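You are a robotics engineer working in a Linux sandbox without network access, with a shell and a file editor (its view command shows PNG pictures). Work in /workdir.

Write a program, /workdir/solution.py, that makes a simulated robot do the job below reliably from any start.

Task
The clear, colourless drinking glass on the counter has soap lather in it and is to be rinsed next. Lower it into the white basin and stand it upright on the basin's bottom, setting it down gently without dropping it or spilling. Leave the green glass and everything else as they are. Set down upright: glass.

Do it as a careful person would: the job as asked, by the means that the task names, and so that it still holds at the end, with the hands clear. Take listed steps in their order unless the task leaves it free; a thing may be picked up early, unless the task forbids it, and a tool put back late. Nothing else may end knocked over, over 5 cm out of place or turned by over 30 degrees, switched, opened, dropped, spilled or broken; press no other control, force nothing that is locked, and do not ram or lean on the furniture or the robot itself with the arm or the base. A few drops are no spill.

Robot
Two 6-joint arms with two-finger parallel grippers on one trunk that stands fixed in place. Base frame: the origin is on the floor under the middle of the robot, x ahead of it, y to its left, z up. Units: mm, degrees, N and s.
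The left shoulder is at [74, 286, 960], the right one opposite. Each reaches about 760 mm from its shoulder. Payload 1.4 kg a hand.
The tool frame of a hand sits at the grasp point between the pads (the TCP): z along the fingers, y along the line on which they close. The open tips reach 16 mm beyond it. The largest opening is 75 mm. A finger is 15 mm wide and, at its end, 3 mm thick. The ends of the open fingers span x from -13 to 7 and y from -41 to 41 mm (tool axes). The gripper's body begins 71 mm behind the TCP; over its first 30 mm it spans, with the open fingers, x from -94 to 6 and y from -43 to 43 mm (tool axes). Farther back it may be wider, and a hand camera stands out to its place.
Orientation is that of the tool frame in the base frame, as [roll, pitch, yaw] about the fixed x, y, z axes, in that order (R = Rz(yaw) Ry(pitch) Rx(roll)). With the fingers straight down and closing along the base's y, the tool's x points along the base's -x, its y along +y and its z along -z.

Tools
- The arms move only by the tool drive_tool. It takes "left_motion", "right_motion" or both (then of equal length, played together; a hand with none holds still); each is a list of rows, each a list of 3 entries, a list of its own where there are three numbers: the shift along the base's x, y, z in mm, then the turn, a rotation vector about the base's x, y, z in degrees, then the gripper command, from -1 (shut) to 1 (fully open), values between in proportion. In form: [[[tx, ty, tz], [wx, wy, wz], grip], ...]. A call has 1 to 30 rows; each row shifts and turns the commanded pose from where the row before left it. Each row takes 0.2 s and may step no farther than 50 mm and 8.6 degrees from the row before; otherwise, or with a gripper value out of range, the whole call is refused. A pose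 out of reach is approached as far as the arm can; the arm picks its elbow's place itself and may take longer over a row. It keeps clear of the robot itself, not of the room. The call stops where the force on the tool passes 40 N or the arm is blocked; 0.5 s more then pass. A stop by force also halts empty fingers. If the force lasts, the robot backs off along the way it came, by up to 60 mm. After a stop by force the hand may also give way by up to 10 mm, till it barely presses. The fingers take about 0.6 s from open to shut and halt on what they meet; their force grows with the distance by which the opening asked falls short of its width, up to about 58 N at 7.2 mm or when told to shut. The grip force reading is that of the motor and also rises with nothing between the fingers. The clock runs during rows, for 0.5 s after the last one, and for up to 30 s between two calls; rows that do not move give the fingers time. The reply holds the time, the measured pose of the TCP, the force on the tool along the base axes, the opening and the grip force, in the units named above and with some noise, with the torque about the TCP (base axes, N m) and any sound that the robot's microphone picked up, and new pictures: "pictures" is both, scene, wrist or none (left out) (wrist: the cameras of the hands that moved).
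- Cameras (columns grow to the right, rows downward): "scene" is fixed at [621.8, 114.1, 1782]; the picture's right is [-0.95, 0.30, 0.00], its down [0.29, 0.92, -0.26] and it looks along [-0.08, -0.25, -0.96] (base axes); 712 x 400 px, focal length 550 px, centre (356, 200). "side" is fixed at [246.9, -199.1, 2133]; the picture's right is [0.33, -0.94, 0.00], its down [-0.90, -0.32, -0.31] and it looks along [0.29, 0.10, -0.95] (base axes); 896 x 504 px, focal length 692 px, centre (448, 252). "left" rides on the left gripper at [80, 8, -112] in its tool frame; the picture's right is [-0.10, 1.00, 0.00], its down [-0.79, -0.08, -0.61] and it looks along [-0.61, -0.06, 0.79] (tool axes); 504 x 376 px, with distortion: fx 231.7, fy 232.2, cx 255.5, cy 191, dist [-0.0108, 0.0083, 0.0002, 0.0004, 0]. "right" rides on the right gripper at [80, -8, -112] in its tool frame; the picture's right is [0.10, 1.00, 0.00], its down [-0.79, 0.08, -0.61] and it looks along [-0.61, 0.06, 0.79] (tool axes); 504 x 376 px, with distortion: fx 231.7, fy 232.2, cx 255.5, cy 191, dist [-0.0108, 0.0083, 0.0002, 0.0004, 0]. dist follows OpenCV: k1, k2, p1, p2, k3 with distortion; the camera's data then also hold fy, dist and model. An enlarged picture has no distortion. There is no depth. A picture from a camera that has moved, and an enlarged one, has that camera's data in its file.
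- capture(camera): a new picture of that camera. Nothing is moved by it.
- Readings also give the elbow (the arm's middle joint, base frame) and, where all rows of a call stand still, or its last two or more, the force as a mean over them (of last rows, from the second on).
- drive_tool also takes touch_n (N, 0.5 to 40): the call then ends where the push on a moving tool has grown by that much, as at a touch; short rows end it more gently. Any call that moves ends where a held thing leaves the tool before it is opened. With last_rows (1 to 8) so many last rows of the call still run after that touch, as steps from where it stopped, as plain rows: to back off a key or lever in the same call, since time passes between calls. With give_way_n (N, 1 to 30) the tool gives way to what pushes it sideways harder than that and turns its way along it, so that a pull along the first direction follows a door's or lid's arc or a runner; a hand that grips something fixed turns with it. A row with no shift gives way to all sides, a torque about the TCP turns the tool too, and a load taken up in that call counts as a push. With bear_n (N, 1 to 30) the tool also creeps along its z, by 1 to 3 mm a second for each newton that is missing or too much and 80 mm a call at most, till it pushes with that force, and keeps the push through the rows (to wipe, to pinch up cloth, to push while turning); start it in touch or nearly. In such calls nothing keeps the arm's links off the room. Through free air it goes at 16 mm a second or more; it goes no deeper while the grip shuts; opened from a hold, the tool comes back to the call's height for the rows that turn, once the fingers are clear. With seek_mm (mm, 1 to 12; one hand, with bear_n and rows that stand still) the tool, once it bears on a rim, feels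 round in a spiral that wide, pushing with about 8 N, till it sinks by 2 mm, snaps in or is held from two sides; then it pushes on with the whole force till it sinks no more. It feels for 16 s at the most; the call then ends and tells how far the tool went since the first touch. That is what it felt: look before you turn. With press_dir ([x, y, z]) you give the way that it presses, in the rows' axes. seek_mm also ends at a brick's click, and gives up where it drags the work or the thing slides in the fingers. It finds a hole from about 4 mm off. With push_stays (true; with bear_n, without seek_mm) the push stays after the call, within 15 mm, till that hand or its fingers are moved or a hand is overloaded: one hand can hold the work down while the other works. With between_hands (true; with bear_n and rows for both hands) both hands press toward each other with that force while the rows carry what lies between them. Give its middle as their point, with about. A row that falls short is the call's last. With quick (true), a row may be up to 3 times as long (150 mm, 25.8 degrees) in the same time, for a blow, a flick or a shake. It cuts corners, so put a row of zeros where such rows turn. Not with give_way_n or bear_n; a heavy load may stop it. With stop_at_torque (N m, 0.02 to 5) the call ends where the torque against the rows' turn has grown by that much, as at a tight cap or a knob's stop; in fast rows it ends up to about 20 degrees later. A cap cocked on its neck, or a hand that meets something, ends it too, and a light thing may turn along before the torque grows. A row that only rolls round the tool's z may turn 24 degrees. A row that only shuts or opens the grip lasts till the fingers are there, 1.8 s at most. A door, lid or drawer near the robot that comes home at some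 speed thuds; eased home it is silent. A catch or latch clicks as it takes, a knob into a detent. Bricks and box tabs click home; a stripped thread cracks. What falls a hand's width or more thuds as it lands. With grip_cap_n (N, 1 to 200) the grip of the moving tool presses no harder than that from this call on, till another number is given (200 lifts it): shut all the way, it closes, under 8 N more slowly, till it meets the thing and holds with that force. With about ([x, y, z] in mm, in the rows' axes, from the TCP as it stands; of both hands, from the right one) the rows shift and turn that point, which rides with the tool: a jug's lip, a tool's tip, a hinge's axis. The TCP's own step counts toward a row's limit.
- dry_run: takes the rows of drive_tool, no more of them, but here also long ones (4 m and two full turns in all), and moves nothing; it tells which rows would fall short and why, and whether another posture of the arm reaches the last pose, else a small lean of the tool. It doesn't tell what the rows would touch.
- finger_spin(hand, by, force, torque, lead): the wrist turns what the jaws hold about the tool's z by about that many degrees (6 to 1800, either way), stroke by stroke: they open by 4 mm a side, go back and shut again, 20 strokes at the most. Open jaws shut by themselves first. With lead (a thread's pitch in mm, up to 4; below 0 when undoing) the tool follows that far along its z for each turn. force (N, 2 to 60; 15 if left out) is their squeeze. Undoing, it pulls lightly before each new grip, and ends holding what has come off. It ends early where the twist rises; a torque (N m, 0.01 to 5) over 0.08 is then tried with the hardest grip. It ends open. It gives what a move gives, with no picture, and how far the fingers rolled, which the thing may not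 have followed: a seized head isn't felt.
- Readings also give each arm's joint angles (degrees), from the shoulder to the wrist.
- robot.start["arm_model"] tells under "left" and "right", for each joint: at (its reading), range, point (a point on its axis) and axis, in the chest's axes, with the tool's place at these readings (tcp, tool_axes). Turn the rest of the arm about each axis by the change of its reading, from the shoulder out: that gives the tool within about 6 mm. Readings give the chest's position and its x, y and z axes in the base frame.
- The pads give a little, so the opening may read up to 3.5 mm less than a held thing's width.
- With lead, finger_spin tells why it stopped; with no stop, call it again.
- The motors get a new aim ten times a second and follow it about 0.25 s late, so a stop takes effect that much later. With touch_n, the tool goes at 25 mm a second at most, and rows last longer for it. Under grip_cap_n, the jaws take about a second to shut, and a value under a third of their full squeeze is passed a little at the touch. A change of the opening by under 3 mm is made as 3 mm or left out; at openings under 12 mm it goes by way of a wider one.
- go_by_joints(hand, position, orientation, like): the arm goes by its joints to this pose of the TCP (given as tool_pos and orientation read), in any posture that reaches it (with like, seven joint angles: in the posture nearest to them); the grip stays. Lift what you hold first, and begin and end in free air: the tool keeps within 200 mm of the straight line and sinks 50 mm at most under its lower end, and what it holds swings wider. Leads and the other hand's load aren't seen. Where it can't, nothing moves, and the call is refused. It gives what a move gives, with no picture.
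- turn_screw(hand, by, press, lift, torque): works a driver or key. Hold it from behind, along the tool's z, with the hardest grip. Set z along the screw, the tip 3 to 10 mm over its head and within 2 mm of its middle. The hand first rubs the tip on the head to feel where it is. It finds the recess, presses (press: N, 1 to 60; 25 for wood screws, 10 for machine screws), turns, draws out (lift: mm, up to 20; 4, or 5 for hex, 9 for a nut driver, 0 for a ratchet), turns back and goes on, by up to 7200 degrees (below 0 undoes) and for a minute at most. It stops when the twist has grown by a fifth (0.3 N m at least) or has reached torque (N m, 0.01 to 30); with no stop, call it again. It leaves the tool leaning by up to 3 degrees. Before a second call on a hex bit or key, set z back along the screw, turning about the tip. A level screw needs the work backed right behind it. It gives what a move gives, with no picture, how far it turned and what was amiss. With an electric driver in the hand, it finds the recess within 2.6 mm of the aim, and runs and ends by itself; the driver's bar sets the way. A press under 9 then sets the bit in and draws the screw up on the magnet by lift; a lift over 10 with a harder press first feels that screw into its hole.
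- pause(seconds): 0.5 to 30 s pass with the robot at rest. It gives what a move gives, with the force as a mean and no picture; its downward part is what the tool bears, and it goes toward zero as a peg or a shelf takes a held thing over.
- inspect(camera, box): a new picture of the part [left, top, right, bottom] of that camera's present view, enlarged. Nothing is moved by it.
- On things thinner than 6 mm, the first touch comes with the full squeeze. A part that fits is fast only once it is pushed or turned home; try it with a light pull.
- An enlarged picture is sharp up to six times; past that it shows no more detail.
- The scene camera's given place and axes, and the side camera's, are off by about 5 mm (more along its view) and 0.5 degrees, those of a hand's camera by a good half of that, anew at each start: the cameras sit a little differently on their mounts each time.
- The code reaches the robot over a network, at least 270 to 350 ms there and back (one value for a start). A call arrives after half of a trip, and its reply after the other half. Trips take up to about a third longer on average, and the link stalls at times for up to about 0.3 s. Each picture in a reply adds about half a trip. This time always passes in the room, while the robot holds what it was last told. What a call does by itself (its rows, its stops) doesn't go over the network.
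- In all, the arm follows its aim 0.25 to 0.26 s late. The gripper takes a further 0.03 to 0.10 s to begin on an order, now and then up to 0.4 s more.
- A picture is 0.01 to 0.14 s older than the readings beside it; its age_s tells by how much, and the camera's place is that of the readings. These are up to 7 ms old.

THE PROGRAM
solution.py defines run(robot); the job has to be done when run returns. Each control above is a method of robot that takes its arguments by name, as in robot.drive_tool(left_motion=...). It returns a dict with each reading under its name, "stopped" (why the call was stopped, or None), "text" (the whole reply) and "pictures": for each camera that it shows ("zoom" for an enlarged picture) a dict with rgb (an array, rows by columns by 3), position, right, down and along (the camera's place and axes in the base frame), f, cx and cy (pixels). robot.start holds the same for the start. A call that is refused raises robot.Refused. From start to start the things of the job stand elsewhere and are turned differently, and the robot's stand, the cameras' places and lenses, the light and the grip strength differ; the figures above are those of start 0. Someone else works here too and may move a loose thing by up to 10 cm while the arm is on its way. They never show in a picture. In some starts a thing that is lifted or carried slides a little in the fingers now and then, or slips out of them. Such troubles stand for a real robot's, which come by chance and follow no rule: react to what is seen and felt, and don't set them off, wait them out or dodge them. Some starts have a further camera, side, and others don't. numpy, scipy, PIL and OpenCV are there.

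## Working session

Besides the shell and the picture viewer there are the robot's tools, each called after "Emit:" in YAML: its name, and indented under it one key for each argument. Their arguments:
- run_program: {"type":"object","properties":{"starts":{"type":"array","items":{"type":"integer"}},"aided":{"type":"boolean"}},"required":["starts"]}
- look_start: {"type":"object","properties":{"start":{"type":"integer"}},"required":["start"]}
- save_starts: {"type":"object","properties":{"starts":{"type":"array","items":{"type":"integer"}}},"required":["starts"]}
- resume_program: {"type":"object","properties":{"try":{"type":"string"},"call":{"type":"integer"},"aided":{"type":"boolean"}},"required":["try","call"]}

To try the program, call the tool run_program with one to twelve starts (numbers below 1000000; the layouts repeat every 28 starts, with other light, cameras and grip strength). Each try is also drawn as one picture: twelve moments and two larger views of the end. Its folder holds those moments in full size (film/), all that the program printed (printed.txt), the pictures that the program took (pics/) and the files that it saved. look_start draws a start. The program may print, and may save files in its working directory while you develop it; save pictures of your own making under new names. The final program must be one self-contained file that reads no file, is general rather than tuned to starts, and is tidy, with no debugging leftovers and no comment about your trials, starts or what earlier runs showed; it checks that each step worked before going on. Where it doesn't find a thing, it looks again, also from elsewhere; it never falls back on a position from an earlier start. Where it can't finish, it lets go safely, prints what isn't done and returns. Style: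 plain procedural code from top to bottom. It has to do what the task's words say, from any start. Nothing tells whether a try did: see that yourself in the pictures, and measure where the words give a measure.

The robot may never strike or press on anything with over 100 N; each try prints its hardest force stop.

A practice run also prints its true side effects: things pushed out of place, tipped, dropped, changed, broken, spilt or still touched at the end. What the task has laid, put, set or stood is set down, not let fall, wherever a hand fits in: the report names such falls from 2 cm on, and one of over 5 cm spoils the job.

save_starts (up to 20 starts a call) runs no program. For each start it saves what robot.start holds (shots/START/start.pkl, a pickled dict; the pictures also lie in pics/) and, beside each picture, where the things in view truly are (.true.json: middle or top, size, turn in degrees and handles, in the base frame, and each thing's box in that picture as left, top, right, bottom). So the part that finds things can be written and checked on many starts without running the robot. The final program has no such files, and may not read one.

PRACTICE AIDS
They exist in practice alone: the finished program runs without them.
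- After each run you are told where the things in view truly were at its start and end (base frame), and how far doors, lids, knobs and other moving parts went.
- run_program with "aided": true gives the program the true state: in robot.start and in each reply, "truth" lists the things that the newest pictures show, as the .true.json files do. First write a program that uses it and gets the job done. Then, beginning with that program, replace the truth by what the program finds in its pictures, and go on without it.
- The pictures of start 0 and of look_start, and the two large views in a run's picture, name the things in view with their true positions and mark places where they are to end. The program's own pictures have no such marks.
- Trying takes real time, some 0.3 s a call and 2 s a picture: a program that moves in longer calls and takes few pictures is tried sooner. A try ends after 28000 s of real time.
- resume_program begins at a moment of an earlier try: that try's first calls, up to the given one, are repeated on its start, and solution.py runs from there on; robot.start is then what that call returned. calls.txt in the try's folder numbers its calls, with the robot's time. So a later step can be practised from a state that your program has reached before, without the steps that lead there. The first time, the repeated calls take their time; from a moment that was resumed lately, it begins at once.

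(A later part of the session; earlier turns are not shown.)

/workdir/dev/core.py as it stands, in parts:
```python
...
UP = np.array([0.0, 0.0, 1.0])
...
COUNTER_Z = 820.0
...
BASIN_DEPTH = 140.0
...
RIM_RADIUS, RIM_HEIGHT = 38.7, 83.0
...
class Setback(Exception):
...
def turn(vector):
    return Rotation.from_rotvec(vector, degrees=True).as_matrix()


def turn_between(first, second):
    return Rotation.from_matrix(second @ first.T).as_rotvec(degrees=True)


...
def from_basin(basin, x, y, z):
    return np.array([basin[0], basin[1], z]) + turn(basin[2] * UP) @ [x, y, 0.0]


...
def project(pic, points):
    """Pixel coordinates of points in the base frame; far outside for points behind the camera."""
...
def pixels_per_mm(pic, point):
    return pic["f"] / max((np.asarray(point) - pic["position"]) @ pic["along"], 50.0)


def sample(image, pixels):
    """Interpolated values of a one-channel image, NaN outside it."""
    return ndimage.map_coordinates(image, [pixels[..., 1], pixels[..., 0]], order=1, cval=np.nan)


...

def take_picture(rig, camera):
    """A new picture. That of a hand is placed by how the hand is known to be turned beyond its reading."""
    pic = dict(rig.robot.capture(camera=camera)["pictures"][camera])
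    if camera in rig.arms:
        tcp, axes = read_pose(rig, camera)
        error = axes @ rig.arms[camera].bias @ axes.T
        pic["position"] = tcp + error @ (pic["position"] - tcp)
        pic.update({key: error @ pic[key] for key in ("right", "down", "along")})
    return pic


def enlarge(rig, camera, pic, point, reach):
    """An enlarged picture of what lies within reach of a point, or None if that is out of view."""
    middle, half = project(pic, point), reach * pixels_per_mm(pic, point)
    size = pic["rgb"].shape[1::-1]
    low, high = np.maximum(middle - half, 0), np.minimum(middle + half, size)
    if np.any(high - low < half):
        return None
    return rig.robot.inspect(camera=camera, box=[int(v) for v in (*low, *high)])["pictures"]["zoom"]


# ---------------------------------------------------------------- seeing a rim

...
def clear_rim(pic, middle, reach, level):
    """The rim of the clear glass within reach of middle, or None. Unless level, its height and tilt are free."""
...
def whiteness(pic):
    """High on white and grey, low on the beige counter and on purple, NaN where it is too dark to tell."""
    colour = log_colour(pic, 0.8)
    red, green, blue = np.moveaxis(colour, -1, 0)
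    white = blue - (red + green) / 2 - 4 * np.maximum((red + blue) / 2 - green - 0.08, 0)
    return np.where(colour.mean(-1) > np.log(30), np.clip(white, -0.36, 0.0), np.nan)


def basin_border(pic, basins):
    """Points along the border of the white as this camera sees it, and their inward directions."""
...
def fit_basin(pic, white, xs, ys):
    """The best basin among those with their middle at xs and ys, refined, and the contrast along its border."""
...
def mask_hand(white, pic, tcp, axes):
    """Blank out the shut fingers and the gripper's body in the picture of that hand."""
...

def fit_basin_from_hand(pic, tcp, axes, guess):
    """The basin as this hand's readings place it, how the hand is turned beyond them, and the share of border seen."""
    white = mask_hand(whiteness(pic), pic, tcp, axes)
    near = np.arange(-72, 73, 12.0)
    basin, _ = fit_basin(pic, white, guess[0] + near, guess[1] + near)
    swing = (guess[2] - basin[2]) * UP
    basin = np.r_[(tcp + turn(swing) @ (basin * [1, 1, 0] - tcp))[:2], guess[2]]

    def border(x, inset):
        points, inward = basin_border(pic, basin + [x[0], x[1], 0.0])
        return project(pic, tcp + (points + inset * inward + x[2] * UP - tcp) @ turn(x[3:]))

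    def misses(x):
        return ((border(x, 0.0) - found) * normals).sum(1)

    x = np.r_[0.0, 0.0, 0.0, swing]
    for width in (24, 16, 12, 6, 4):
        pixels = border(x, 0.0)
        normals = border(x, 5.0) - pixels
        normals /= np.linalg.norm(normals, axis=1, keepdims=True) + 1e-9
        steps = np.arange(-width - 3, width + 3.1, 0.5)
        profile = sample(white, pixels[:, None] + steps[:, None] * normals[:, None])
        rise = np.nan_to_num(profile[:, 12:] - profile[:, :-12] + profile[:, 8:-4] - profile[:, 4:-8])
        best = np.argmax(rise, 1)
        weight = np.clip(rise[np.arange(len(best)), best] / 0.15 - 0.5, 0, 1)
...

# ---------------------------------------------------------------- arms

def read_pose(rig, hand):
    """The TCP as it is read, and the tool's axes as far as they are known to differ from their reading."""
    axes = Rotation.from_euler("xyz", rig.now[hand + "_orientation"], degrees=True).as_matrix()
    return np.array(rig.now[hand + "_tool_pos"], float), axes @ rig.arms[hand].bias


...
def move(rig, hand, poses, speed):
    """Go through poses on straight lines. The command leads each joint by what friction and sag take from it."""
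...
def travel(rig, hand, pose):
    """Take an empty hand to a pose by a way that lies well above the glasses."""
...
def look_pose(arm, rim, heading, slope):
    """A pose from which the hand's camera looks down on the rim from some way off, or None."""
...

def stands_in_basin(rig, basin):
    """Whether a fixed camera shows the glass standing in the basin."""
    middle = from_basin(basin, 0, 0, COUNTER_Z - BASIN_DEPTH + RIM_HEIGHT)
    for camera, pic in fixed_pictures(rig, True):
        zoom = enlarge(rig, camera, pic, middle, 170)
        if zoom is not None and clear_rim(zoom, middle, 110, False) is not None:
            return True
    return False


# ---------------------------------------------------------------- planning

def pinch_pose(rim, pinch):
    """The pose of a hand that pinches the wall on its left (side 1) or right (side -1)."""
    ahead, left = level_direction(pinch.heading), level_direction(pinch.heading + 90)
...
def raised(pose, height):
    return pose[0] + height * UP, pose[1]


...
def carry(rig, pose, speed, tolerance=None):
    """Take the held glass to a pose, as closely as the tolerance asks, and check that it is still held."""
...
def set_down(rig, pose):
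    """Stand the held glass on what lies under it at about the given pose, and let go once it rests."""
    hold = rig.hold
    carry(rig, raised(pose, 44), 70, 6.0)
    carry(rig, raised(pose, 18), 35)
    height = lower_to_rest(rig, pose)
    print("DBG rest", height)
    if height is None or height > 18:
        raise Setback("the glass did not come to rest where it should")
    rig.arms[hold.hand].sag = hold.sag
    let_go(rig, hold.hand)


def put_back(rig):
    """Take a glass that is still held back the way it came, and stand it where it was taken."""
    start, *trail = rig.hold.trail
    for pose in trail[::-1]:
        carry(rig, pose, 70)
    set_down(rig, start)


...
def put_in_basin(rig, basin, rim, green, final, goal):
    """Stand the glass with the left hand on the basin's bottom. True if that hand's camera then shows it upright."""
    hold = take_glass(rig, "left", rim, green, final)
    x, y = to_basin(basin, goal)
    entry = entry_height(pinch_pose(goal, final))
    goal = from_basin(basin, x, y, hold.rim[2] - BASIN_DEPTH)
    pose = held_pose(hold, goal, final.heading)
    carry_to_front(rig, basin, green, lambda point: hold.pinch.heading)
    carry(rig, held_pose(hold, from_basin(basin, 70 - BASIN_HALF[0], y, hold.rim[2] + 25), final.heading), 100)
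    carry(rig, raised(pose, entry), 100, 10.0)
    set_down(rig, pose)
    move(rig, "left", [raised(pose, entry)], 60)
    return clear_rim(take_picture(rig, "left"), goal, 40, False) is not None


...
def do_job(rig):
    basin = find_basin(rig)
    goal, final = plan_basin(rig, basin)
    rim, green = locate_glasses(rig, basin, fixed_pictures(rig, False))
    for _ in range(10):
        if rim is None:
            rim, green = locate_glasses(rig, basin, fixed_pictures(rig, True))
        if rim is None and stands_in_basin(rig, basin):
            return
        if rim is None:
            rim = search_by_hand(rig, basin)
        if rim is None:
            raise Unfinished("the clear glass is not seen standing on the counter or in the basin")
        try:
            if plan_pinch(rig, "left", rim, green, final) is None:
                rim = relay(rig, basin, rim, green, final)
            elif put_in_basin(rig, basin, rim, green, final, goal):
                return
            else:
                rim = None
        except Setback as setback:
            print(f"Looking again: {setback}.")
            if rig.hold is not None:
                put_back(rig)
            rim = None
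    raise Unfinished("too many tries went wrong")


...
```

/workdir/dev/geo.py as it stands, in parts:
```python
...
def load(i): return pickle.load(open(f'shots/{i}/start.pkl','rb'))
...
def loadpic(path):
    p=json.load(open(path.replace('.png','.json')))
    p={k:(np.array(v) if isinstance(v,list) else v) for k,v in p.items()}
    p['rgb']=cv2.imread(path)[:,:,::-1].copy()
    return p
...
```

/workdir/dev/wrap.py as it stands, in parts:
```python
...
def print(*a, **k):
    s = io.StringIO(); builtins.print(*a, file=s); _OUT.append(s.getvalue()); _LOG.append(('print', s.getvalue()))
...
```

```bash
cd /workdir && cat dev/mk.sh dev/wrap.py dev/tr.sh dev/au.py dev/bf.py dev/mv.py; ls runs dev
```

```text
#!/bin/bash
cd /workdir; (cat dev/core.py; [ -n "$2" ] && cat $2; cat dev/wrap.py; echo "NO_SIDE = ${1:-False}") > solution.py


# ======== development wrapper ========
import pickle, builtins, io, traceback, time as _time
np.set_printoptions(precision=1, suppress=True, linewidth=250)
_LOG = []; _OUT = []
def print(*a, **k):
    s = io.StringIO(); builtins.print(*a, file=s); _OUT.append(s.getvalue()); _LOG.append(('print', s.getvalue()))
def _glass(r):
    return [(t['centre'], t['tilt'], t['foot_top_z'][0]) for t in r.get('truth') or [] if t['name'] == 'glass' and min(t['size'][:2]) < 82 and t['size'][2] > 78]
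class _Spy:
    def __init__(s, robot):
        s.r = robot; s.start = robot.start; s.Refused = robot.Refused; s.n = 0
        if NO_SIDE:
            s.start = dict(robot.start); s.start['pictures'] = {k: v for k, v in robot.start['pictures'].items() if k != 'side'}
    def __getattr__(s, name):
        def f(**kw):
            r = getattr(s.r, name)(**kw); s.n += 1
            _LOG.append((name, kw, {k: v for k, v in r.items() if k != 'pictures'}))
            if name == 'drive_tool':
                h = 'left' if 'left_motion' in kw else 'right'
                who = '<'.join(f.name for f in traceback.extract_stack()[-3:-6:-1])
                print(s.n, f"t{r['clock']:.0f}", h[0], who, len(kw[h + '_motion']), np.array(r[h + '_tool_pos']), 'Fz', r[h + '_force'][2], 'w', r[h + '_grip_width'], 'el', r[h + '_joint angles'][3], _glass(r), r['stopped'] or '', 'REACH' if 'out of reach' in r['text'] else '', r.get('sound') or r.get('heard') or '')
            else: print(s.n, name, kw.get('camera'), _glass(r))
            return r
        return f
_run = run
def run(robot):
    try: _run(_Spy(robot))
    except Exception: print(traceback.format_exc()); builtins.print(traceback.format_exc()[-400:])
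    finally:
        open('trace.txt', 'w').write(''.join(_OUT)); pickle.dump(_LOG, open('log.pkl', 'wb'))
        builtins.print(''.join(l for l in _OUT if not l[0].isdigit() and not l.startswith('DBG'))[-400:])
#!/bin/bash
# usage: tr.sh rundir-glob [all]
for d in /workdir/runs/$1; do echo "== $d"; if [ -n "$2" ]; then cat $d/trace.txt; else grep -v '^[0-9]' $d/trace.txt; fi | sed 's/namespace//g; s/array//g; s/np.float64//g; s/<do_job//; s/<run//; s/\(\.[0-9][0-9]\)[0-9]*/\1/g; s/\.0\([],)]\)/\1/g; s/  */ /g; s/^DBG //' | cut -c1-190; done
import sys,glob,re,pickle,numpy as np
np.set_printoptions(precision=0,suppress=True,linewidth=220)
def glass(r):
    for t in r.get('truth') or []:
        if t['name']=='glass' and min(t['size'][:2])<82 and t['size'][2]>78: return t
for g in sys.argv[1:]:
  for d in sorted(glob.glob('/workdir/runs/'+g),key=lambda d:(d.split('/')[-1][:3],int(d.split('start')[-1]))):
    T=open(d+'/trace.txt').read().split('\n'); L=[l for l in pickle.load(open(d+'/log.pkl','rb')) if l[0]!='print']
    rows=[l for l in T if l and l[0].isdigit()]
    out=[]; hold=None
    for l,(name,kw,r) in zip(rows,L):
        if name!='drive_tool': continue
        h='left' if 'left_motion' in kw else 'right'; t=glass(r); w=r[h+'_grip_width']
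        if 'set_opening<take_glass' in l: hold=dict(w=[w],dz=[],tilt=[],h=h)
        if hold is not None:
            if 'set_opening<let_go' in l:
                s=f"{h[0].upper()} w{hold['w'][0]:.1f}>{min(hold['w']):.1f}"
                if t and hold['dz']: s+=f" dz{hold['dz'][0]:.0f}>{hold['dz'][-1]:.0f} t{max(hold['tilt'])} fall{hold['z']-t['centre'][2]:.0f} @{t['centre'][0]-bx[0]:.0f},{t['centre'][1]-bx[1]:.0f} t{t['tilt']}"
                out.append(s); hold=None
            else:
                hold['w'].append(w)
                if t: hold['dz'].append(r[h+'_tool_pos'][2]-t['centre'][2]); hold['tilt'].append(t['tilt']); hold['z']=t['centre'][2]
        for x in r.get('truth') or []:
            if x['name']=='basin': bx=x['centre']
        if r['stopped']: out.append('STOP '+str(r['stopped'])[:50])
    cov=[int(100*float(m.group(1))) if (m:=re.search(r'rings \[\((\d\.?\d*)',l)) else 0 for l in T if l.startswith('DBG rings')]
    rest=[l.split()[2][:4] for l in T if l.startswith('DBG rest')]
    sl=[re.search(r'slope=(\d+)',l).group(1) for l in T if l.startswith('DBG pinch')]
    bs=[l.split()[-1][:4] for l in T if l.startswith('DBG basin [')]
    msg=[l for l in T if l and not l[0].isdigit() and not l.startswith('DBG') and 'stands upright' not in l]
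    print(d.split('/')[-1][4:].replace('start',''),'|',' | '.join(out),'| cov',*cov,'rest',*rest,'sl',*sl[1::3],'b',*bs,*msg)
import sys; sys.path.insert(0,'dev')
import core as c, geo, numpy as np, pickle, cv2, glob,re
from types import SimpleNamespace as S
from mont import mont
np.set_printoptions(precision=1,suppress=True)
ims=[];labs=[]
for g in sys.argv[1:]:
  for d in sorted(glob.glob('runs/'+g)):
    f=[f for f in sorted(glob.glob(d+'/pics/*_left.png')) if '/000' not in f][0]
    pic=geo.loadpic(f)
    L=[l for l in pickle.load(open(d+'/log.pkl','rb')) if l[0]=='drive_tool']
    rig=S(now=L[1][2],arms={'left':S(bias=np.eye(3))}); tcp,axes=c.read_pose(rig,'left')
    n=int(d.split('start')[-1])%28
    true=np.array([717 if n in (15,18) else 667, 53 if n in (2,5,11,27) else 103,0.])
    guess=np.array([float(v) for v in re.findall(r'-?\d+\.?\d*',[l for l in open(d+'/trace.txt') if l.startswith('DBG basin [')][0])[:3]])
    c.print=lambda *a:None
    basin,err,share=c.fit_basin_from_hand(pic,tcp,axes,guess)
    print(d[5:],basin-true,c.turn_between(np.eye(3),err),round(share,2))
    im=cv2.resize(np.clip(pic['rgb'][:,:,::-1]*1.3,0,255).astype(np.uint8),None,fx=2,fy=2)[60:560]
    points,_=c.basin_border(pic,basin)
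    for p in c.project(pic,tcp+(points-tcp)@err):
        cv2.circle(im,(int(2*p[0]+1),int(2*p[1]+1)-60),2,(0,0,255),-1)
    ims.append(im); labs.append(d[5:])
mont(ims,min(3,len(ims)),660,'dev/m.png',labs)
import sys,glob,pickle,numpy as np
for g in sys.argv[1:]:
  for d in sorted(glob.glob('/workdir/runs/'+g)):
    L=[l for l in pickle.load(open(d+'/log.pkl','rb')) if l[0]!='print']
    first={}; told=set()
    for n,(name,kw,r) in enumerate(L):
        for t in r.get('truth') or []:
            k=(t['name'],round(t.get('size',[0,0,0])[2]))
            c=np.array(t['centre']); first.setdefault(k,c)
            if np.linalg.norm(c-first[k])>12 and k not in told:
                told.add(k)
                held=r.get('right_grip_width',50)<16
                if not (k==('glass',84) and held): print(d[-11:],n,k,first[k],c)
dev:
au.py
bf.py
core.py
core_v1.py
e1.py
e2.py
e3.py
geo.py
kin.py
lib0.py
lib1.py
m.png
m0.png
m009.png
m010.png
m1.png
m2.png
mk.sh
mont.py
mv.py
ov.py
rv.py
t.py
t2.py
tr.sh
vis.py
wrap.py
x1.py

runs:
003_start3
004_start0
005_start0
006_start3
008_start0
009_start0
010_start3
011_start1
011_start15
011_start18
011_start2
012_start1
012_start2
012_start4
012_start5
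012_start6
012_start7
012_start8
012_start9
013_start10
013_start11
013_start12
013_start13
013_start14
013_start16
013_start17
013_start19
013_start20
013_start21
013_start43
013_start46
```

```bash
cd /workdir && time python3 dev/bf.py '01[123]*'; cat dev/geo.py dev/mont.py; ls runs/013_start11 runs/013_start11/pics | head -60
```

```text
011_start1 [ 4.2 -2.2  0. ] [-3.8 -2.1  0.7] 0.65
011_start15 [-2.6 -5.2  0. ] [1.4 0.8 1.6] 0.75
011_start18 [-1.5  8.4  0. ] [-5.7 -2.1  4. ] 0.77
011_start2 [-1.8 -6.4  0. ] [-1.8 -3.4 -0.8] 0.71
012_start1 [ 4.2 -4.   0. ] [-4.  -2.1  0.6] 0.65
012_start2 [-2.2 -6.8  0. ] [-1.9 -3.4 -0.7] 0.74
012_start4 [ -2.7 -12.7   0. ] [-3.1 -2.3 -2.8] 0.69
012_start5 [-8.  -5.8  0.3] [0.2 1.5 1. ] 0.72
012_start6 [ 4.3 -5.5 -0.3] [ 1.1 -0.1  1. ] 0.78
012_start7 [ 2.4 -5.6  0.3] [ 0.8  1.6 -4.2] 0.74
012_start8 [-4.  -2.6  0.3] [0.9 2.5 4.8] 0.74
012_start9 [-1.3  2.2  0.3] [ 3.  -0.6  1. ] 0.74
013_start10 [-2.8 -8.1 -0.6] [-0.6  0.1 -3.3] 0.69
013_start11 [ -1.8 -66.8   0. ] [ 0.4  6.4 -6.6] 0.34
013_start12 [-6.8 -5.7  0. ] [ 1.5  2.5 -0.2] 0.73
013_start13 [  2.1 -10.4   0. ] [-1.7  1.8  0.1] 0.66
013_start14 [ -0.1 -14.3  -0.6] [-2.4  3.3  2. ] 0.64
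013_start16 [-5.6  7.8  0.3] [1.9 3.3 3.8] 0.73
013_start17 [-5.7 -3.9  0.3] [ 1.  -0.8 -1.8] 0.76
013_start19 [-10.1 -14.3  -0.6] [-1.5  3.1  0.3] 0.69
013_start20 [-1.8 -5.2  0. ] [-2.2 -0.8  0.7] 0.76
013_start21 [-5.   1.6  0. ] [-2.8 -0.3  0.5] 0.77
013_start43 [-11.3   3.2   0. ] [1.7 1.8 1.9] 0.68
013_start46 [ 5.3  9.1 -0.9] [-5.1 -2.4  3.8] 0.73
import pickle,json,numpy as np,cv2
from scipy.spatial.transform import Rotation as Rot
def load(i): return pickle.load(open(f'shots/{i}/start.pkl','rb'))
def truth(i):
    return json.load(open(f'shots/{i}/pics/000_side.true.json'))['things']
def loadpic(path):
    p=json.load(open(path.replace('.png','.json')))
    p={k:(np.array(v) if isinstance(v,list) else v) for k,v in p.items()}
    p['rgb']=cv2.imread(path)[:,:,::-1].copy()
    return p
def proj(p,P):
    d=np.asarray(P,float)-p['position']
    z=d@p['along']; x=d@p['right']/z; y=d@p['down']/z
    if 'dist' in p:
        k1,k2,p1,p2,k3=p['dist']; r2=x*x+y*y; k=1+k1*r2+k2*r2*r2+k3*r2**3
        x,y=x*k+2*p1*x*y+p2*(r2+2*x*x),y*k+p1*(r2+2*y*y)+2*p2*x*y
    return np.stack([p['cx']+p['f']*x,p['cy']+p.get('fy',p['f'])*y],-1)
def rect(p,z,x0,x1,y0,y1,s=1.0):
    xs=np.arange(x1,x0,-s); ys=np.arange(y1,y0,-s)
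    X,Y=np.meshgrid(xs,ys,indexing='ij')
    uv=proj(p,np.stack([X,Y,X*0+z],-1)).astype(np.float32)
    return cv2.remap(p['rgb'],uv[...,0],uv[...,1],cv2.INTER_CUBIC)
def ray(p,u,v):
    d=p['along']+p['right']*(u-p['cx'])/p['f']+p['down']*(v-p['cy'])/p.get('fy',p['f'])
    return d/np.linalg.norm(d)
import cv2,numpy as np,sys
def mont(files,cols,w,out,labels=None):
    ims=[]
    for k,f in enumerate(files):
        im=cv2.imread(f) if isinstance(f,str) else f
        im=cv2.resize(im,(w,int(im.shape[0]*w/im.shape[1])),interpolation=cv2.INTER_AREA if im.shape[1]>w else cv2.INTER_CUBIC)
        if labels: cv2.putText(im,str(labels[k]),(4,16),0,0.55,(0,255,255),1)
        ims.append(im)
    h=max(i.shape[0] for i in ims)
    ims=[cv2.copyMakeBorder(i,0,h-i.shape[0],0,0,0) for i in ims]
    while len(ims)%cols: ims.append(ims[0]*0)
    cv2.imwrite(out,np.vstack([np.hstack(ims[i:i+cols]) for i in range(0,len(ims),cols)]))
if __name__=='__main__':
    for k in range(3):
        r=list(range(k*12,k*12+12))
        mont([f'shots/{i}/pics/000_scene.png' for i in r],3,620,f'dev/m{k}.png',r)
runs/013_start11:
calls.txt
film
film.png
log.pkl
pics
printed.txt
solution.py
trace.txt

runs/013_start11/pics:
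000_left.json
000_left.png
000_right.json
000_right.png
000_scene.json
000_scene.png
000_side.json
000_side.png
004_left.json
004_left.png
008_scene.json
008_scene.png
012_left.json
012_left.png
013_zoom.json
013_zoom.png
014_zoom.json
014_zoom.png
020_right.json
020_right.png
022_right.json
022_right.png
051_left.json
051_left.png
053_left.json
053_left.png
079_left.json
079_left.png
real	0m15.904s
user	0m15.611s
sys	0m0.508s
```

```bash
cd /workdir && dev/tr.sh '013_start43' all | tail -60; cat runs/013_start43/printed.txt | tail -20
```

```text
36 t79 l move<travel<close_in 17 [469.5 208.1 993.8] Fz -0.6 w 43.9 el 97.7 [([498, 181, 862], 0, 820)] 
37 capture left [([498, 181, 862], 0, 820)]
rings [(0.99, ([499.1, 189.6, 911.4]), ([-2.3, -1. ]), 0)] [98 98 98 98 98 98 98 54 52 51]
see left want [497.7 181.2 903. ] got [495.8 188.2 910.6]
pinch left (heading=(-45), slope=57, side=-1)
38 t83 l move<settle<close_in 6 [470. 162.2 944.5] Fz 1.6 w 43.9 el 127.5 [([498, 181, 862], 0, 820)] 
39 t85 l move<settle<take_glass 3 [472.8 161.9 924.3] Fz 2.1 w 43.9 el 128.4 [([498, 181, 862], 0, 820)] 
40 t86 l move<settle<take_glass 5 [471.7 162.3 898.8] Fz 1.3 w 43.9 el 132.0 [([498, 181, 862], 0, 820)] 
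41 t90 l set_opening<take_glass<put_in_basin 9 [475.1 162.7 902.1] Fz 1.7 w 9.2 el 132.0 [([498, 189, 863], 3, 819)] 
route [([497.7, 188.2, 910.6]), ([497.7, 188.2, 910.6]), ([497.7, 181.2, 910.6])] 40.0
42 t92 l move<settle<carry 5 [470.3 164.6 938.6] Fz -4.0 w 9.0 el 126.8 [([491, 189, 897], 3, 853)] 
43 t95 l move<carry<put_in_basin 9 [606.8 148.7 920.2] Fz -1.9 w 9.0 el 81.2 [([633, 164, 879], 4, 834)] 
44 t97 l move<settle<carry 6 [689.9 148.7 875.9] Fz -1.9 w 9.0 el 44.9 [([716, 163, 834], 4, 789)] 
45 t99 l move<settle<carry 6 [685.7 146.8 801.1] Fz -0.9 w 8.8 el 51.6 [([712, 163, 759], 4, 714)] 
46 t100 l move<settle<carry 2 [687.8 147.3 803. ] Fz -2.3 w 8.8 el 51.6 [([714, 163, 760], 4, 715)] 
47 t102 l move<carry<set_down 5 [688.1 148.1 776. ] Fz -0.7 w 8.8 el 51.0 [([714, 163, 734], 4, 689)] 
48 t104 l lower_to_rest<set_down<put_in_basin 3 [689. 148.1 773.7] Fz 0.6 w 8.8 el 51.3 [([715, 162, 732], 4, 687)] 
49 t105 l lower_to_rest<set_down<put_in_basin 3 [687.7 148.5 769.1] Fz -1.0 w 8.8 el 51.9 [([714, 163, 727], 4, 682)] 
50 t107 l lower_to_rest<set_down<put_in_basin 3 [687.4 148.3 764.1] Fz -1.5 w 8.8 el 52.1 [([713, 163, 722], 4, 677)] 
51 t109 l lower_to_rest<set_down<put_in_basin 3 [688.1 148.5 763.4] Fz 1.8 w 8.8 el 52.0 [([714, 163, 722], 4, 676)] 
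52 t110 l lower_to_rest<set_down<put_in_basin 3 [690.9 147.2 762.8] Fz 3.1 w 8.8 el 51.4 [([718, 162, 722], 4, 676)] 
53 t112 l lower_to_rest<set_down<put_in_basin 3 [693.7 146.8 761.9] Fz 4.1 w 8.8 el 51.8 [([722, 161, 722], 4, 676)] 
rest -0.20
54 t113 l let_go<set_down<put_in_basin 2 [693.8 146.8 763. ] Fz 0.2 w 8.8 el 51.6 [([721, 161, 722], 4, 676)] 
55 t117 l set_opening<let_go<set_down 12 [695.6 146.5 765.2] Fz -0.2 w 43.9 el 51.6 [([724, 157, 720], 5, 672)] 
56 t120 l move<let_go<set_down 8 [695.1 146.6 819.2] Fz -0.2 w 43.9 el 51.9 [([724, 157, 720], 5, 672)] 
57 t122 l move<put_in_basin 7 [691.3 147.7 885.2] Fz -1.8 w 43.9 el 45.7 [([724, 157, 720], 5, 672)] 
58 capture left [([724, 157, 720], 5, 672)]
rings [(0.24, ([732.2, 151.2, 763.1]), ([-1.6, -7.3]), 0)] [24 20 19 19 19 18 18 15 13 8]
59 t130 l move<travel<step_aside 26 [ 266.2 299.5 1003.3] Fz 1.1 w 43.9 el 105.7 [([724, 157, 720], 5, 672)] 
60 capture scene [([724, 157, 720], 5, 672)]
61 inspect scene [([724, 157, 720], 5, 672)]
green [ 732.2 -176.8 898.2] 0.74
62 capture scene [([724, 157, 720], 5, 672)]
63 inspect scene [([724, 157, 720], 5, 672)]
rings [(0.3, ([745.8, 134. , 733.8]), ([-2.3, -4. ]), 0)] [29 29 29 28 27 27 25 19 16 15]
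64 t138 r move<travel<search_by_hand 12 [ 606.7 -345.4 1019.6] Fz -5.2 w 44.5 el 42.1 [([724, 157, 720], 5, 672)] 
65 capture right [([724, 157, 720], 5, 672)]
rings [(0.46, ([ 823.9, -331. , 916.6]), ([-4.9, 4.2]), 0)] [45 42 40 40 39 38 38 38 37 36]
66 t142 r move<travel<search_by_hand 5 [ 603.5 -222.2 1017.8] Fz -1.9 w 44.5 el 39.6 [([724, 157, 720], 5, 672)] 
67 capture right [([724, 157, 720], 5, 672)]
rings [(0.63, ([ 714.4, -198.4, 901.9]), ([1.3, 1.2]), 0.9)] [63 63 58 58 51 49 49 43 43 42]
68 t146 r move<travel<search_by_hand 6 [ 513.2 -352.8 1015.9] Fz 2.1 w 44.5 el 80.8 [([724, 157, 720], 5, 672)] 
69 capture right [([724, 157, 720], 5, 672)]
rings [(0.47, ([ 666.4, -294.3, 930.8]), ([-8.1, -0.2]), 0)] [46 39 38 36 34 31 30 30 29 27]
70 t150 r move<travel<search_by_hand 6 [ 519.6 -209.5 1016.8] Fz -2.4 w 44.5 el 77.0 [([724, 157, 720], 5, 672)] 
71 capture right [([724, 157, 720], 5, 672)]
rings [(0.5, ([ 690.7, -197.2, 901.6]), ([-5.1, -1.2]), 0.79)] [49 41 39 38 37 36 36 35 33 32]
72 t155 r move<travel<search_by_hand 7 [ 462.7 -45.4 1015.9] Fz -1.9 w 44.5 el 74.7 [([724, 157, 720], 5, 672)] 
73 capture right [([724, 157, 720], 5, 672)]
rings [(0.43, ([577. , 58.3, 865.4]), ([-2.6, 10.5]), 0)] [42 42 40 40 40 39 38 37 35 34]
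74 t160 r move<travel<step_aside 13 [ 266.6 -300.6 1000.8] Fz 0.9 w 44.5 el 105.7 [([724, 157, 720], 5, 672)] 
75 t164 l move<travel<search_by_hand 11 [ 462. 167.1 1014.4] Fz -2.0 w 43.9 el 92.2 [([724, 157, 720], 5, 672)] 
76 capture left [([724, 157, 720], 5, 672)]
rings [(0.42, ([628.3, 159.3, 835.1]), ([2.7, 9.1]), 0)] [42 41 38 36 35 34 34 34 34 34]
77 t168 l move<travel<search_by_hand 10 [ 568.8 422. 1018.1] Fz -3.9 w 43.9 el 58.3 [([724, 157, 720], 5, 672)] 
78 capture left [([724, 157, 720], 5, 672)]
rings [(0.45, ([687.3, 507.5, 942.1]), ([9.4, 6.8]), 0)] [45 40 36 33 31 27 26 25 23 22]
Not done: the clear glass does not stand in the basin, because the clear glass is not seen standing on the counter or in the basin.
79 t174 l move<travel<step_aside 12 [ 265.1 296.6 1001.3] Fz 1.5 w 43.9 el 106.1 [([724, 157, 720], 5, 672)] 
Not done: the clear glass does not stand in the basin, because the clear glass is not seen standing on the counter or in the basin.
```

```bash
cd /workdir && python3 dev/bf.py '013_start1[14]' '013_start19'
```

```text
013_start11 [ -1.8 -66.8   0. ] [ 0.4  6.4 -6.6] 0.34
013_start14 [ -0.1 -14.3  -0.6] [-2.4  3.3  2. ] 0.64
013_start19 [-10.1 -14.3  -0.6] [-1.5  3.1  0.3] 0.69
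```

View /workdir/dev/m.png

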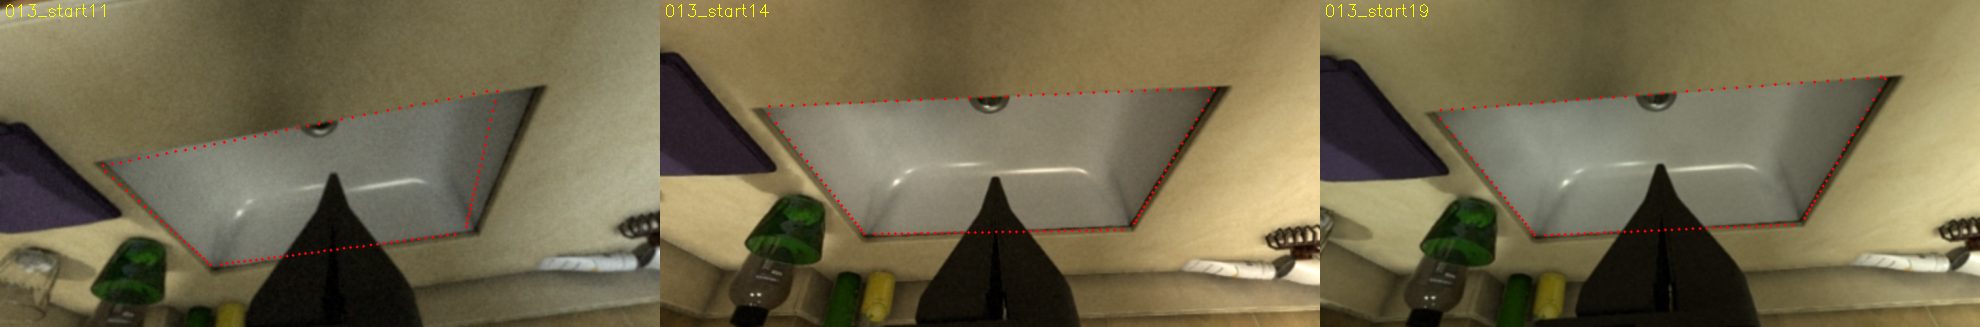

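```bash
cd /workdir && cp dev/core.py dev/core_v2.py && python3 - <<'EOF'
s=open('dev/core.py').read()
old=s[s.index('def take_picture(rig, camera):'):s.index('def enlarge(')]
new='''def turned(pic, tcp, error):
    """The picture as taken by a hand that is turned by error about its TCP."""
    axes = {key: error @ pic[key] for key in ("right", "down", "along")}
    return {**pic, **axes, "position": tcp + error @ (pic["position"] - tcp)}


def take_picture(rig, camera):
    """A new picture. That of a hand is placed by how the hand is known to be turned beyond its reading."""
    pic = rig.robot.capture(camera=camera)["pictures"][camera]
    if camera not in rig.arms:
        return pic
    tcp, axes = read_pose(rig, camera)
    return turned(pic, tcp, axes @ rig.arms[camera].bias @ axes.T)


'''
s=s.replace(old,new)
old=s[s.index('    near = np.arange(-72, 73, 12.0)\n'):s.index('    def border(x, inset):')]
new='''    near = np.arange(-72, 73, 12.0)
    tips = [turn([x, y, 0.0]) for x in (-5, 0, 5) for y in (-5, 0, 5)]
    fits = [(*fit_basin(turned(pic, tcp, tip), white, guess[0] + near, guess[1] + near), tip) for tip in tips]
    basin, _, tip = max(fits, key=lambda fit: fit[1])
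    swing = turn((guess[2] - basin[2]) * UP)
    basin = np.r_[(tcp + swing @ (basin * [1, 1, 0] - tcp))[:2], guess[2]]

'''
s=s.replace(old,new)
s=s.replace("    x = np.r_[0.0, 0.0, 0.0, swing]\n    for width in (24, 16, 12, 6, 4):","    x = np.r_[0.0, 0.0, 0.0, turn_between(np.eye(3), swing @ tip)]\n    for width in (16, 12, 8, 6, 4):")
open('dev/core.py','w').write(s)
EOF
time python3 dev/bf.py '01[123]*'
cat > dev/bf2.py <<'EOF'
import sys; sys.path.insert(0,'dev')
import core as c, geo, numpy as np, pickle, cv2, glob,re
from types import SimpleNamespace as S
from multiprocessing import Pool
np.set_printoptions(precision=0,suppress=True,linewidth=200)
c.print=lambda *a:None
def one(d):
    rng=np.random.default_rng(1)
    f=[f for f in sorted(glob.glob(d+'/pics/*_left.png')) if '/000' not in f][0]
    pic=geo.loadpic(f)
    L=[l for l in pickle.load(open(d+'/log.pkl','rb')) if l[0]=='drive_tool']
    rig=S(now=L[1][2],arms={'left':S(bias=np.eye(3))}); tcp,axes=c.read_pose(rig,'left')
    guess=np.array([float(v) for v in re.findall(r'-?\d+\.?\d*',[l for l in open(d+'/trace.txt') if l.startswith('DBG basin [')][0])[:3]])
    b0,e0,s0=c.fit_basin_from_hand(pic,tcp,axes,guess)
    out=[]
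    for k in range(5):
        e=rng.normal(size=3); e*=9/np.linalg.norm(e)
        E=c.turn(e).T@e0
        b,e1,s=c.fit_basin_from_hand(c.turned(pic,tcp,E),tcp,E@axes,guess+rng.normal(size=3)*[8,8,0])
        out.append(f"{np.linalg.norm(b-b0):.0f}/{np.linalg.norm(c.turn_between(e1@E,e0)):.1f}/{s:.2f}")
    return d[5:]+f' {s0:.2f} '+' '.join(out)
if __name__=='__main__':
    with Pool(4) as p:
        for l in p.map(one,sorted(glob.glob('runs/'+sys.argv[1]))): print(l)
EOF
nproc; time OMP_NUM_THREADS=1 python3 dev/bf2.py '01[23]*'
```

```text
011_start1 [3.3 8.5 0. ] [-1.9 -1.8  1.2] 0.67
011_start15 [-2.4 -5.4  0. ] [1.3 0.8 1.6] 0.75
011_start18 [-2.2  8.6  0. ] [-5.9 -2.   4.1] 0.77
011_start2 [-3.2 -1.3  0. ] [-0.5 -2.6 -0.6] 0.78
012_start1 [3.2 9.5 0. ] [-1.8 -1.9  1.3] 0.65
012_start2 [-2.6 -0.5  0. ] [-0.6 -2.9 -0.3] 0.78
012_start4 [-3.  0.  0.] [-1.4 -1.8 -1.9] 0.74
012_start5 [-8.3 -5.6  0.3] [0.3 1.6 1. ] 0.72
012_start6 [ 4.4 -5.8 -0.3] [ 1.  -0.1  1. ] 0.79
012_start7 [ 2.5 -8.3  0.3] [ 0.7  1.7 -4.3] 0.75
012_start8 [-1.6 -6.9  0.3] [0.6 2.  4.5] 0.76
012_start9 [-1.2 -1.1  0.3] [ 2.  -0.7  0.8] 0.75
013_start10 [-2.7 -8.1 -0.6] [-0.6  0.1 -3.3] 0.69
013_start11 [ -8.9 -16.3   0. ] [ 2.9  6.3 -3. ] 0.66
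013_start12 [-3.4 -7.3  0. ] [ 1.4  1.8 -0.1] 0.75
013_start13 [  3.7 -13.5   0. ] [-2.   1.6  0. ] 0.68
013_start14 [  4.8 -26.2  -0.6] [-2.   2.1  0.5] 0.54
013_start16 [-2.5 -5.5  0.3] [0.1 2.3 2.6] 0.78
013_start17 [-6.2 -1.4  0.3] [ 1.1 -0.7 -1.8] 0.75
013_start19 [-6.  -9.6 -0.6] [-0.6  2.2  0.8] 0.75
013_start20 [-1.6 -3.6  0. ] [-2.2 -0.9  0.8] 0.77
013_start21 [-5.1  3.1  0. ] [-2.5 -0.3  0.6] 0.79
013_start43 [ -7.1 -35.3   0. ] [-1.9  0.5 -2.3] 0.45
013_start46 [-1.9  0.1 -0.9] [-6. -1.  3.] 0.71
2
012_start1 0.65 15/2.5/0.63 13/1.5/0.68 10/1.8/0.62 3/0.8/0.67 9/1.2/0.67
012_start2 0.78 4/0.8/0.77 5/0.5/0.76 14/2.5/0.76 7/0.7/0.76 5/0.7/0.78
012_start4 0.74 5/0.8/0.67 5/1.4/0.73 8/2.1/0.74 1/0.4/0.75 3/0.2/0.70
012_start5 0.72 5/0.9/0.70 1/0.3/0.73 14/2.5/0.71 6/1.2/0.72 3/0.6/0.74
012_start6 0.79 2/0.9/0.76 0/0.3/0.78 4/0.6/0.75 3/0.2/0.77 1/0.3/0.75
012_start7 0.75 1/0.2/0.74 4/0.6/0.74 8/1.5/0.72 6/0.6/0.73 5/0.8/0.74
012_start8 0.76 4/0.5/0.74 4/0.4/0.75 12/2.0/0.73 7/0.9/0.74 5/0.8/0.76
012_start9 0.75 2/0.4/0.74 2/0.3/0.76 8/1.7/0.74 6/0.7/0.75 2/0.3/0.74
013_start10 0.69 0/0.3/0.67 1/0.4/0.65 5/0.8/0.68 2/0.3/0.67 1/0.1/0.69
013_start11 0.66 7/2.8/0.47 1/0.4/0.66 3/0.6/0.68 9/1.7/0.64 1/0.4/0.69
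013_start12 0.75 5/0.8/0.73 8/1.4/0.74 5/0.9/0.73 8/1.2/0.74 5/0.9/0.74
013_start13 0.68 3/0.3/0.65 2/0.8/0.67 12/1.9/0.65 5/0.7/0.65 6/1.1/0.67
013_start14 0.54 12/2.9/0.58 17/1.9/0.64 15/1.7/0.65 21/2.2/0.67 14/1.9/0.69
013_start16 0.78 3/0.6/0.75 6/1.3/0.78 1/0.1/0.77 5/0.5/0.77 5/1.0/0.77
013_start17 0.75 6/0.9/0.71 6/0.9/0.75 6/1.4/0.72 2/1.1/0.71 2/0.2/0.75
013_start19 0.75 7/1.4/0.68 3/0.6/0.71 4/0.3/0.74 9/1.3/0.72 3/0.4/0.75
013_start20 0.77 2/0.3/0.76 2/0.6/0.77 4/0.9/0.79 2/0.4/0.77 3/1.2/0.80
013_start21 0.79 3/0.6/0.77 1/0.1/0.77 15/2.4/0.74 3/0.4/0.77 2/0.2/0.79
013_start43 0.45 110/13.3/0.54 32/4.8/0.69 31/4.4/0.75 33/4.3/0.73 33/4.8/0.73
013_start46 0.71 3/0.7/0.74 7/1.5/0.75 5/0.7/0.74 4/0.9/0.73 10/2.1/0.76
real	0m42.900s
user	0m39.361s
sys	0m3.786s

real	2m11.842s
user	3m35.253s
sys	0m42.352s
```

```bash
cd /workdir && python3 - <<'EOF'
s=open('dev/core.py').read()
old=s[s.index('def fit_basin_from_hand('):s.index('# ---------------------------------------------------------------- arms')]
new='''def fit_border(pic, white, tcp, basin, error):
    """Refine the basin's place and the hand's turn about its TCP. Gives both, and the share of the border seen."""
    def border(x, inset):
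        points, inward = basin_border(pic, basin + [x[0], x[1], 0.0])
        return project(pic, tcp + (points + inset * inward + x[2] * UP - tcp) @ turn(x[3:]))

    def misses(x):
        return ((border(x, 0.0) - found) * normals).sum(1)

    x = np.r_[0.0, 0.0, 0.0, turn_between(np.eye(3), error)]
    for width in (24, 16, 12, 6, 4):
        pixels = border(x, 0.0)
        normals = border(x, 5.0) - pixels
        normals /= np.linalg.norm(normals, axis=1, keepdims=True) + 1e-9
        steps = np.arange(-width - 3, width + 3.1, 0.5)
        profile = sample(white, pixels[:, None] + steps[:, None] * normals[:, None])
        rise = np.nan_to_num(profile[:, 12:] - profile[:, :-12] + profile[:, 8:-4] - profile[:, 4:-8])
        best = np.argmax(rise, 1)
        weight = np.clip(rise[np.arange(len(best)), best] / 0.15 - 0.5, 0, 1)
        found = pixels + steps[6:-6][best, None] * normals
        x = optimize.least_squares(lambda x: np.r_[weight * misses(x), x[2] / 4.0, x[3:] / 5.0],
                                   x, loss="cauchy", f_scale=width / 4).x
    return basin + [x[0], x[1], 0.0], turn(x[3:]), float(np.mean(weight * (np.abs(misses(x)) < 2)))


def fit_basin_from_hand(pic, tcp, axes, guess):
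    """The basin as this hand's readings place it, how the hand is turned beyond them, and the share of border seen."""
    white = mask_hand(whiteness(pic), pic, tcp, axes)
    near = np.arange(-72, 73, 12.0)
    fits = []
    for tip in turn([[x, y, 0.0] for x in (-4, 0, 4) for y in (-4, 0, 4)]):
        basin, _ = fit_basin(turned(pic, tcp, tip), white, guess[0] + near, guess[1] + near)
        swing = turn((guess[2] - basin[2]) * UP)
        basin = np.r_[(tcp + swing @ (basin * [1, 1, 0] - tcp))[:2], guess[2]]
        fits.append(fit_border(pic, white, tcp, basin, swing @ tip))
    print("DBG fits", [(f[0][:2] - guess[:2], turn_between(np.eye(3), f[1]), round(f[2], 2)) for f in fits])
    return max(fits, key=lambda fit: fit[2])


'''
s=s.replace(old,new)
open('dev/core.py','w').write(s)
EOF
time python3 dev/bf.py '01[123]*'; sed -i 's/Pool(4)/Pool(2)/; s/range(5)/range(3)/' dev/bf2.py; time OMP_NUM_THREADS=1 python3 dev/bf2.py '013*'
```

```text
011_start1 [3.9 9.2 0. ] [-2.4 -2.   1.4] 0.66
011_start15 [-4. -6.  0.] [1.3 1.2 1.4] 0.75
011_start18 [-1.5  8.4  0. ] [-5.7 -2.1  4. ] 0.77
011_start2 [-3.1  2.1  0. ] [-0.4 -2.9 -0.3] 0.77
012_start1 [ 4.7 -5.6  0. ] [-3.  -2.   0.3] 0.67
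012_start2 [-3.7 -0.9  0. ] [-0.5 -2.6 -0.6] 0.78
012_start4 [-5.  -0.4  0. ] [-1.1 -1.4 -2.2] 0.73
012_start5 [-3.4 -5.3  0.3] [0.1 0.6 1.1] 0.74
012_start6 [ 4.3 -5.5 -0.3] [ 1.1 -0.1  1. ] 0.78
012_start7 [ 2.5 -6.8  0.3] [ 0.6  1.6 -4.2] 0.75
012_start8 [-1.9 -0.3  0.3] [1.7 2.  4.8] 0.76
012_start9 [-0.2 -2.3  0.3] [ 1.6 -1.1  1. ] 0.76
013_start10 [-2.8 -8.1 -0.6] [-0.6  0.1 -3.3] 0.69
013_start11 [ -9.1 -15.    0. ] [ 3.   6.3 -2.8] 0.67
013_start12 [-4.  -7.3  0. ] [ 1.2  1.9 -0.1] 0.75
013_start13 [  2.9 -10.    0. ] [-1.2  1.8  0.2] 0.67
013_start14 [  6.  -17.2  -0.6] [-2.1  2.   1.8] 0.67
013_start16 [-2.6 -4.1  0.3] [0.  2.4 2.7] 0.77
013_start17 [-6.1 -2.8  0.3] [ 1.  -0.7 -1.8] 0.77
013_start19 [-6.5 -7.  -0.6] [-0.4  2.3  1. ] 0.75
013_start20 [-1.3 -2.1  0. ] [-1.6 -0.9  0.9] 0.79
013_start21 [-4.8 -0.3  0. ] [-3.1 -0.3  0.4] 0.78
013_start43 [-4.6 -3.6  0. ] [0.3 0.4 1.4] 0.74
013_start46 [-0.5  3.1 -0.9] [-5.5 -1.4  3.1] 0.73
013_start10 0.69 0/0.5/0.67 1/0.2/0.67 10/1.5/0.68
013_start11 0.67 3/0.9/0.68 4/0.6/0.69 6/1.1/0.67
013_start12 0.75 7/1.5/0.74 7/1.3/0.73 9/1.6/0.74
013_start13 0.67 1/0.5/0.69 2/0.4/0.68 1/0.1/0.67
013_start14 0.67 12/2.3/0.61 16/2.1/0.67 19/2.3/0.68
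013_start16 0.77 4/0.8/0.78 10/2.1/0.77 4/1.0/0.78
013_start17 0.77 4/0.7/0.74 3/0.4/0.75 1/0.3/0.75
013_start19 0.75 5/1.2/0.72 0/0.3/0.74 1/0.1/0.73
013_start20 0.79 4/0.7/0.76 2/0.5/0.80 1/0.3/0.80
013_start21 0.78 2/0.3/0.78 4/0.9/0.79 2/0.3/0.78
013_start43 0.74 9/0.3/0.70 7/1.4/0.73 4/1.0/0.74
013_start46 0.73 2/0.3/0.75 1/0.2/0.75 8/1.5/0.74
real	2m33.363s
user	2m29.840s
sys	0m3.735s

real	3m13.837s
user	6m0.984s
sys	0m15.484s
```

```bash
cd /workdir && python3 - <<'EOF'
s=open('dev/core.py').read()
old=s[s.index('def take_picture(rig, camera):'):s.index('# ---------------------------------------------------------------- seeing a rim')]
new='''def placed(rig, camera, pic):
    """A hand's picture, placed by how the hand is known to be turned beyond its reading. Others stay as they are."""
    if camera not in rig.arms:
        return pic
    tcp, axes = read_pose(rig, camera)
    return turned(pic, tcp, axes @ rig.arms[camera].bias @ axes.T)


def take_picture(rig, camera):
    return placed(rig, camera, rig.robot.capture(camera=camera)["pictures"][camera])


def enlarge(rig, camera, pic, point, reach):
    """An enlarged picture of what lies within reach of a point, or None if that is out of view."""
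    middle, half = project(pic, point), reach * pixels_per_mm(pic, point)
    size = pic["rgb"].shape[1::-1]
    low, high = np.maximum(middle - half, 0), np.minimum(middle + half, size)
    if np.any(high - low < half):
        return None
    box = [int(v) for v in (*low, *high)]
    return placed(rig, camera, rig.robot.inspect(camera=camera, box=box)["pictures"]["zoom"])


'''
s=s.replace(old,new)
old=s[s.index('def stands_in_basin('):s.index('# ---------------------------------------------------------------- planning')]
new='''def stands_in_basin(rig, basin):
    """Whether the left hand's camera shows the glass standing upright in the basin, from one of two places."""
    for y, heading in ((55, -20), (0, 0)):
        middle = from_basin(basin, 0, y, COUNTER_Z - BASIN_DEPTH + RIM_HEIGHT)
        pose = look_pose(rig.arms["left"], from_basin(basin, -40, y, COUNTER_Z + RIM_HEIGHT), basin[2] + heading, 15)
        if pose is not None:
            travel(rig, "left", pose)
            zoom = enlarge(rig, "left", take_picture(rig, "left"), middle, 140)
            if zoom is not None and clear_rim(zoom, middle, 90, False) is not None:
                return True
    return False


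'''
s=s.replace(old,new)
s=s.replace('''    """Stand the glass with the left hand on the basin's bottom. True if that hand's camera then shows it upright."""''','''    """Stand the glass with the left hand on the basin's bottom."""''')
s=s.replace('''    move(rig, "left", [raised(pose, entry)], 60)
    return clear_rim(take_picture(rig, "left"), goal, 40, False) is not None
''','''    move(rig, "left", [raised(pose, entry)], 60)
''')
s=s.replace('''            elif put_in_basin(rig, basin, rim, green, final, goal):
                return
            else:
                rim = None
''','''                continue
            put_in_basin(rig, basin, rim, green, final, goal)
            if stands_in_basin(rig, basin):
                return
''')
s=s.replace('''                put_back(rig)
            rim = None
    raise''','''                put_back(rig)
        rim = None
    raise''')
s=s.replace("carry(rig, raised(pose, 44), 70, 6.0)\n    carry(rig, raised(pose, 18), 35)","carry(rig, raised(pose, 46), 70, 6.0)\n    carry(rig, raised(pose, 22), 35)")
s=s.replace("height is None or height > 18","height is None or height > 25")
open('dev/core.py','w').write(s)
EOF
sed -n '/^def do_job/,$p' dev/core.py; dev/mk.sh False
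```

```text
def do_job(rig):
    basin = find_basin(rig)
    goal, final = plan_basin(rig, basin)
    rim, green = locate_glasses(rig, basin, fixed_pictures(rig, False))
    for _ in range(10):
        if rim is None:
            rim, green = locate_glasses(rig, basin, fixed_pictures(rig, True))
        if rim is None and stands_in_basin(rig, basin):
            return
        if rim is None:
            rim = search_by_hand(rig, basin)
        if rim is None:
            raise Unfinished("the clear glass is not seen standing on the counter or in the basin")
        try:
            if plan_pinch(rig, "left", rim, green, final) is None:
                rim = relay(rig, basin, rim, green, final)
                continue
            put_in_basin(rig, basin, rim, green, final, goal)
            if stands_in_basin(rig, basin):
                return
        except Setback as setback:
            print(f"Looking again: {setback}.")
            if rig.hold is not None:
                put_back(rig)
        rim = None
    raise Unfinished("too many tries went wrong")


def run(robot):
    rig = make_rig(robot)
    try:
        do_job(rig)
        print("The clear glass stands upright in the basin.")
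    except (Unfinished, Setback, robot.Refused) as trouble:
        print(f"Not done: the clear glass does not stand in the basin, because {trouble}.")
    try:
        if rig.hold is not None:
            put_back(rig)
        for hand in rig.arms:
            step_aside(rig, hand)
    except (Unfinished, Setback, robot.Refused) as trouble:
        print(f"Not done: the hands are not clear, because {trouble}.")
```

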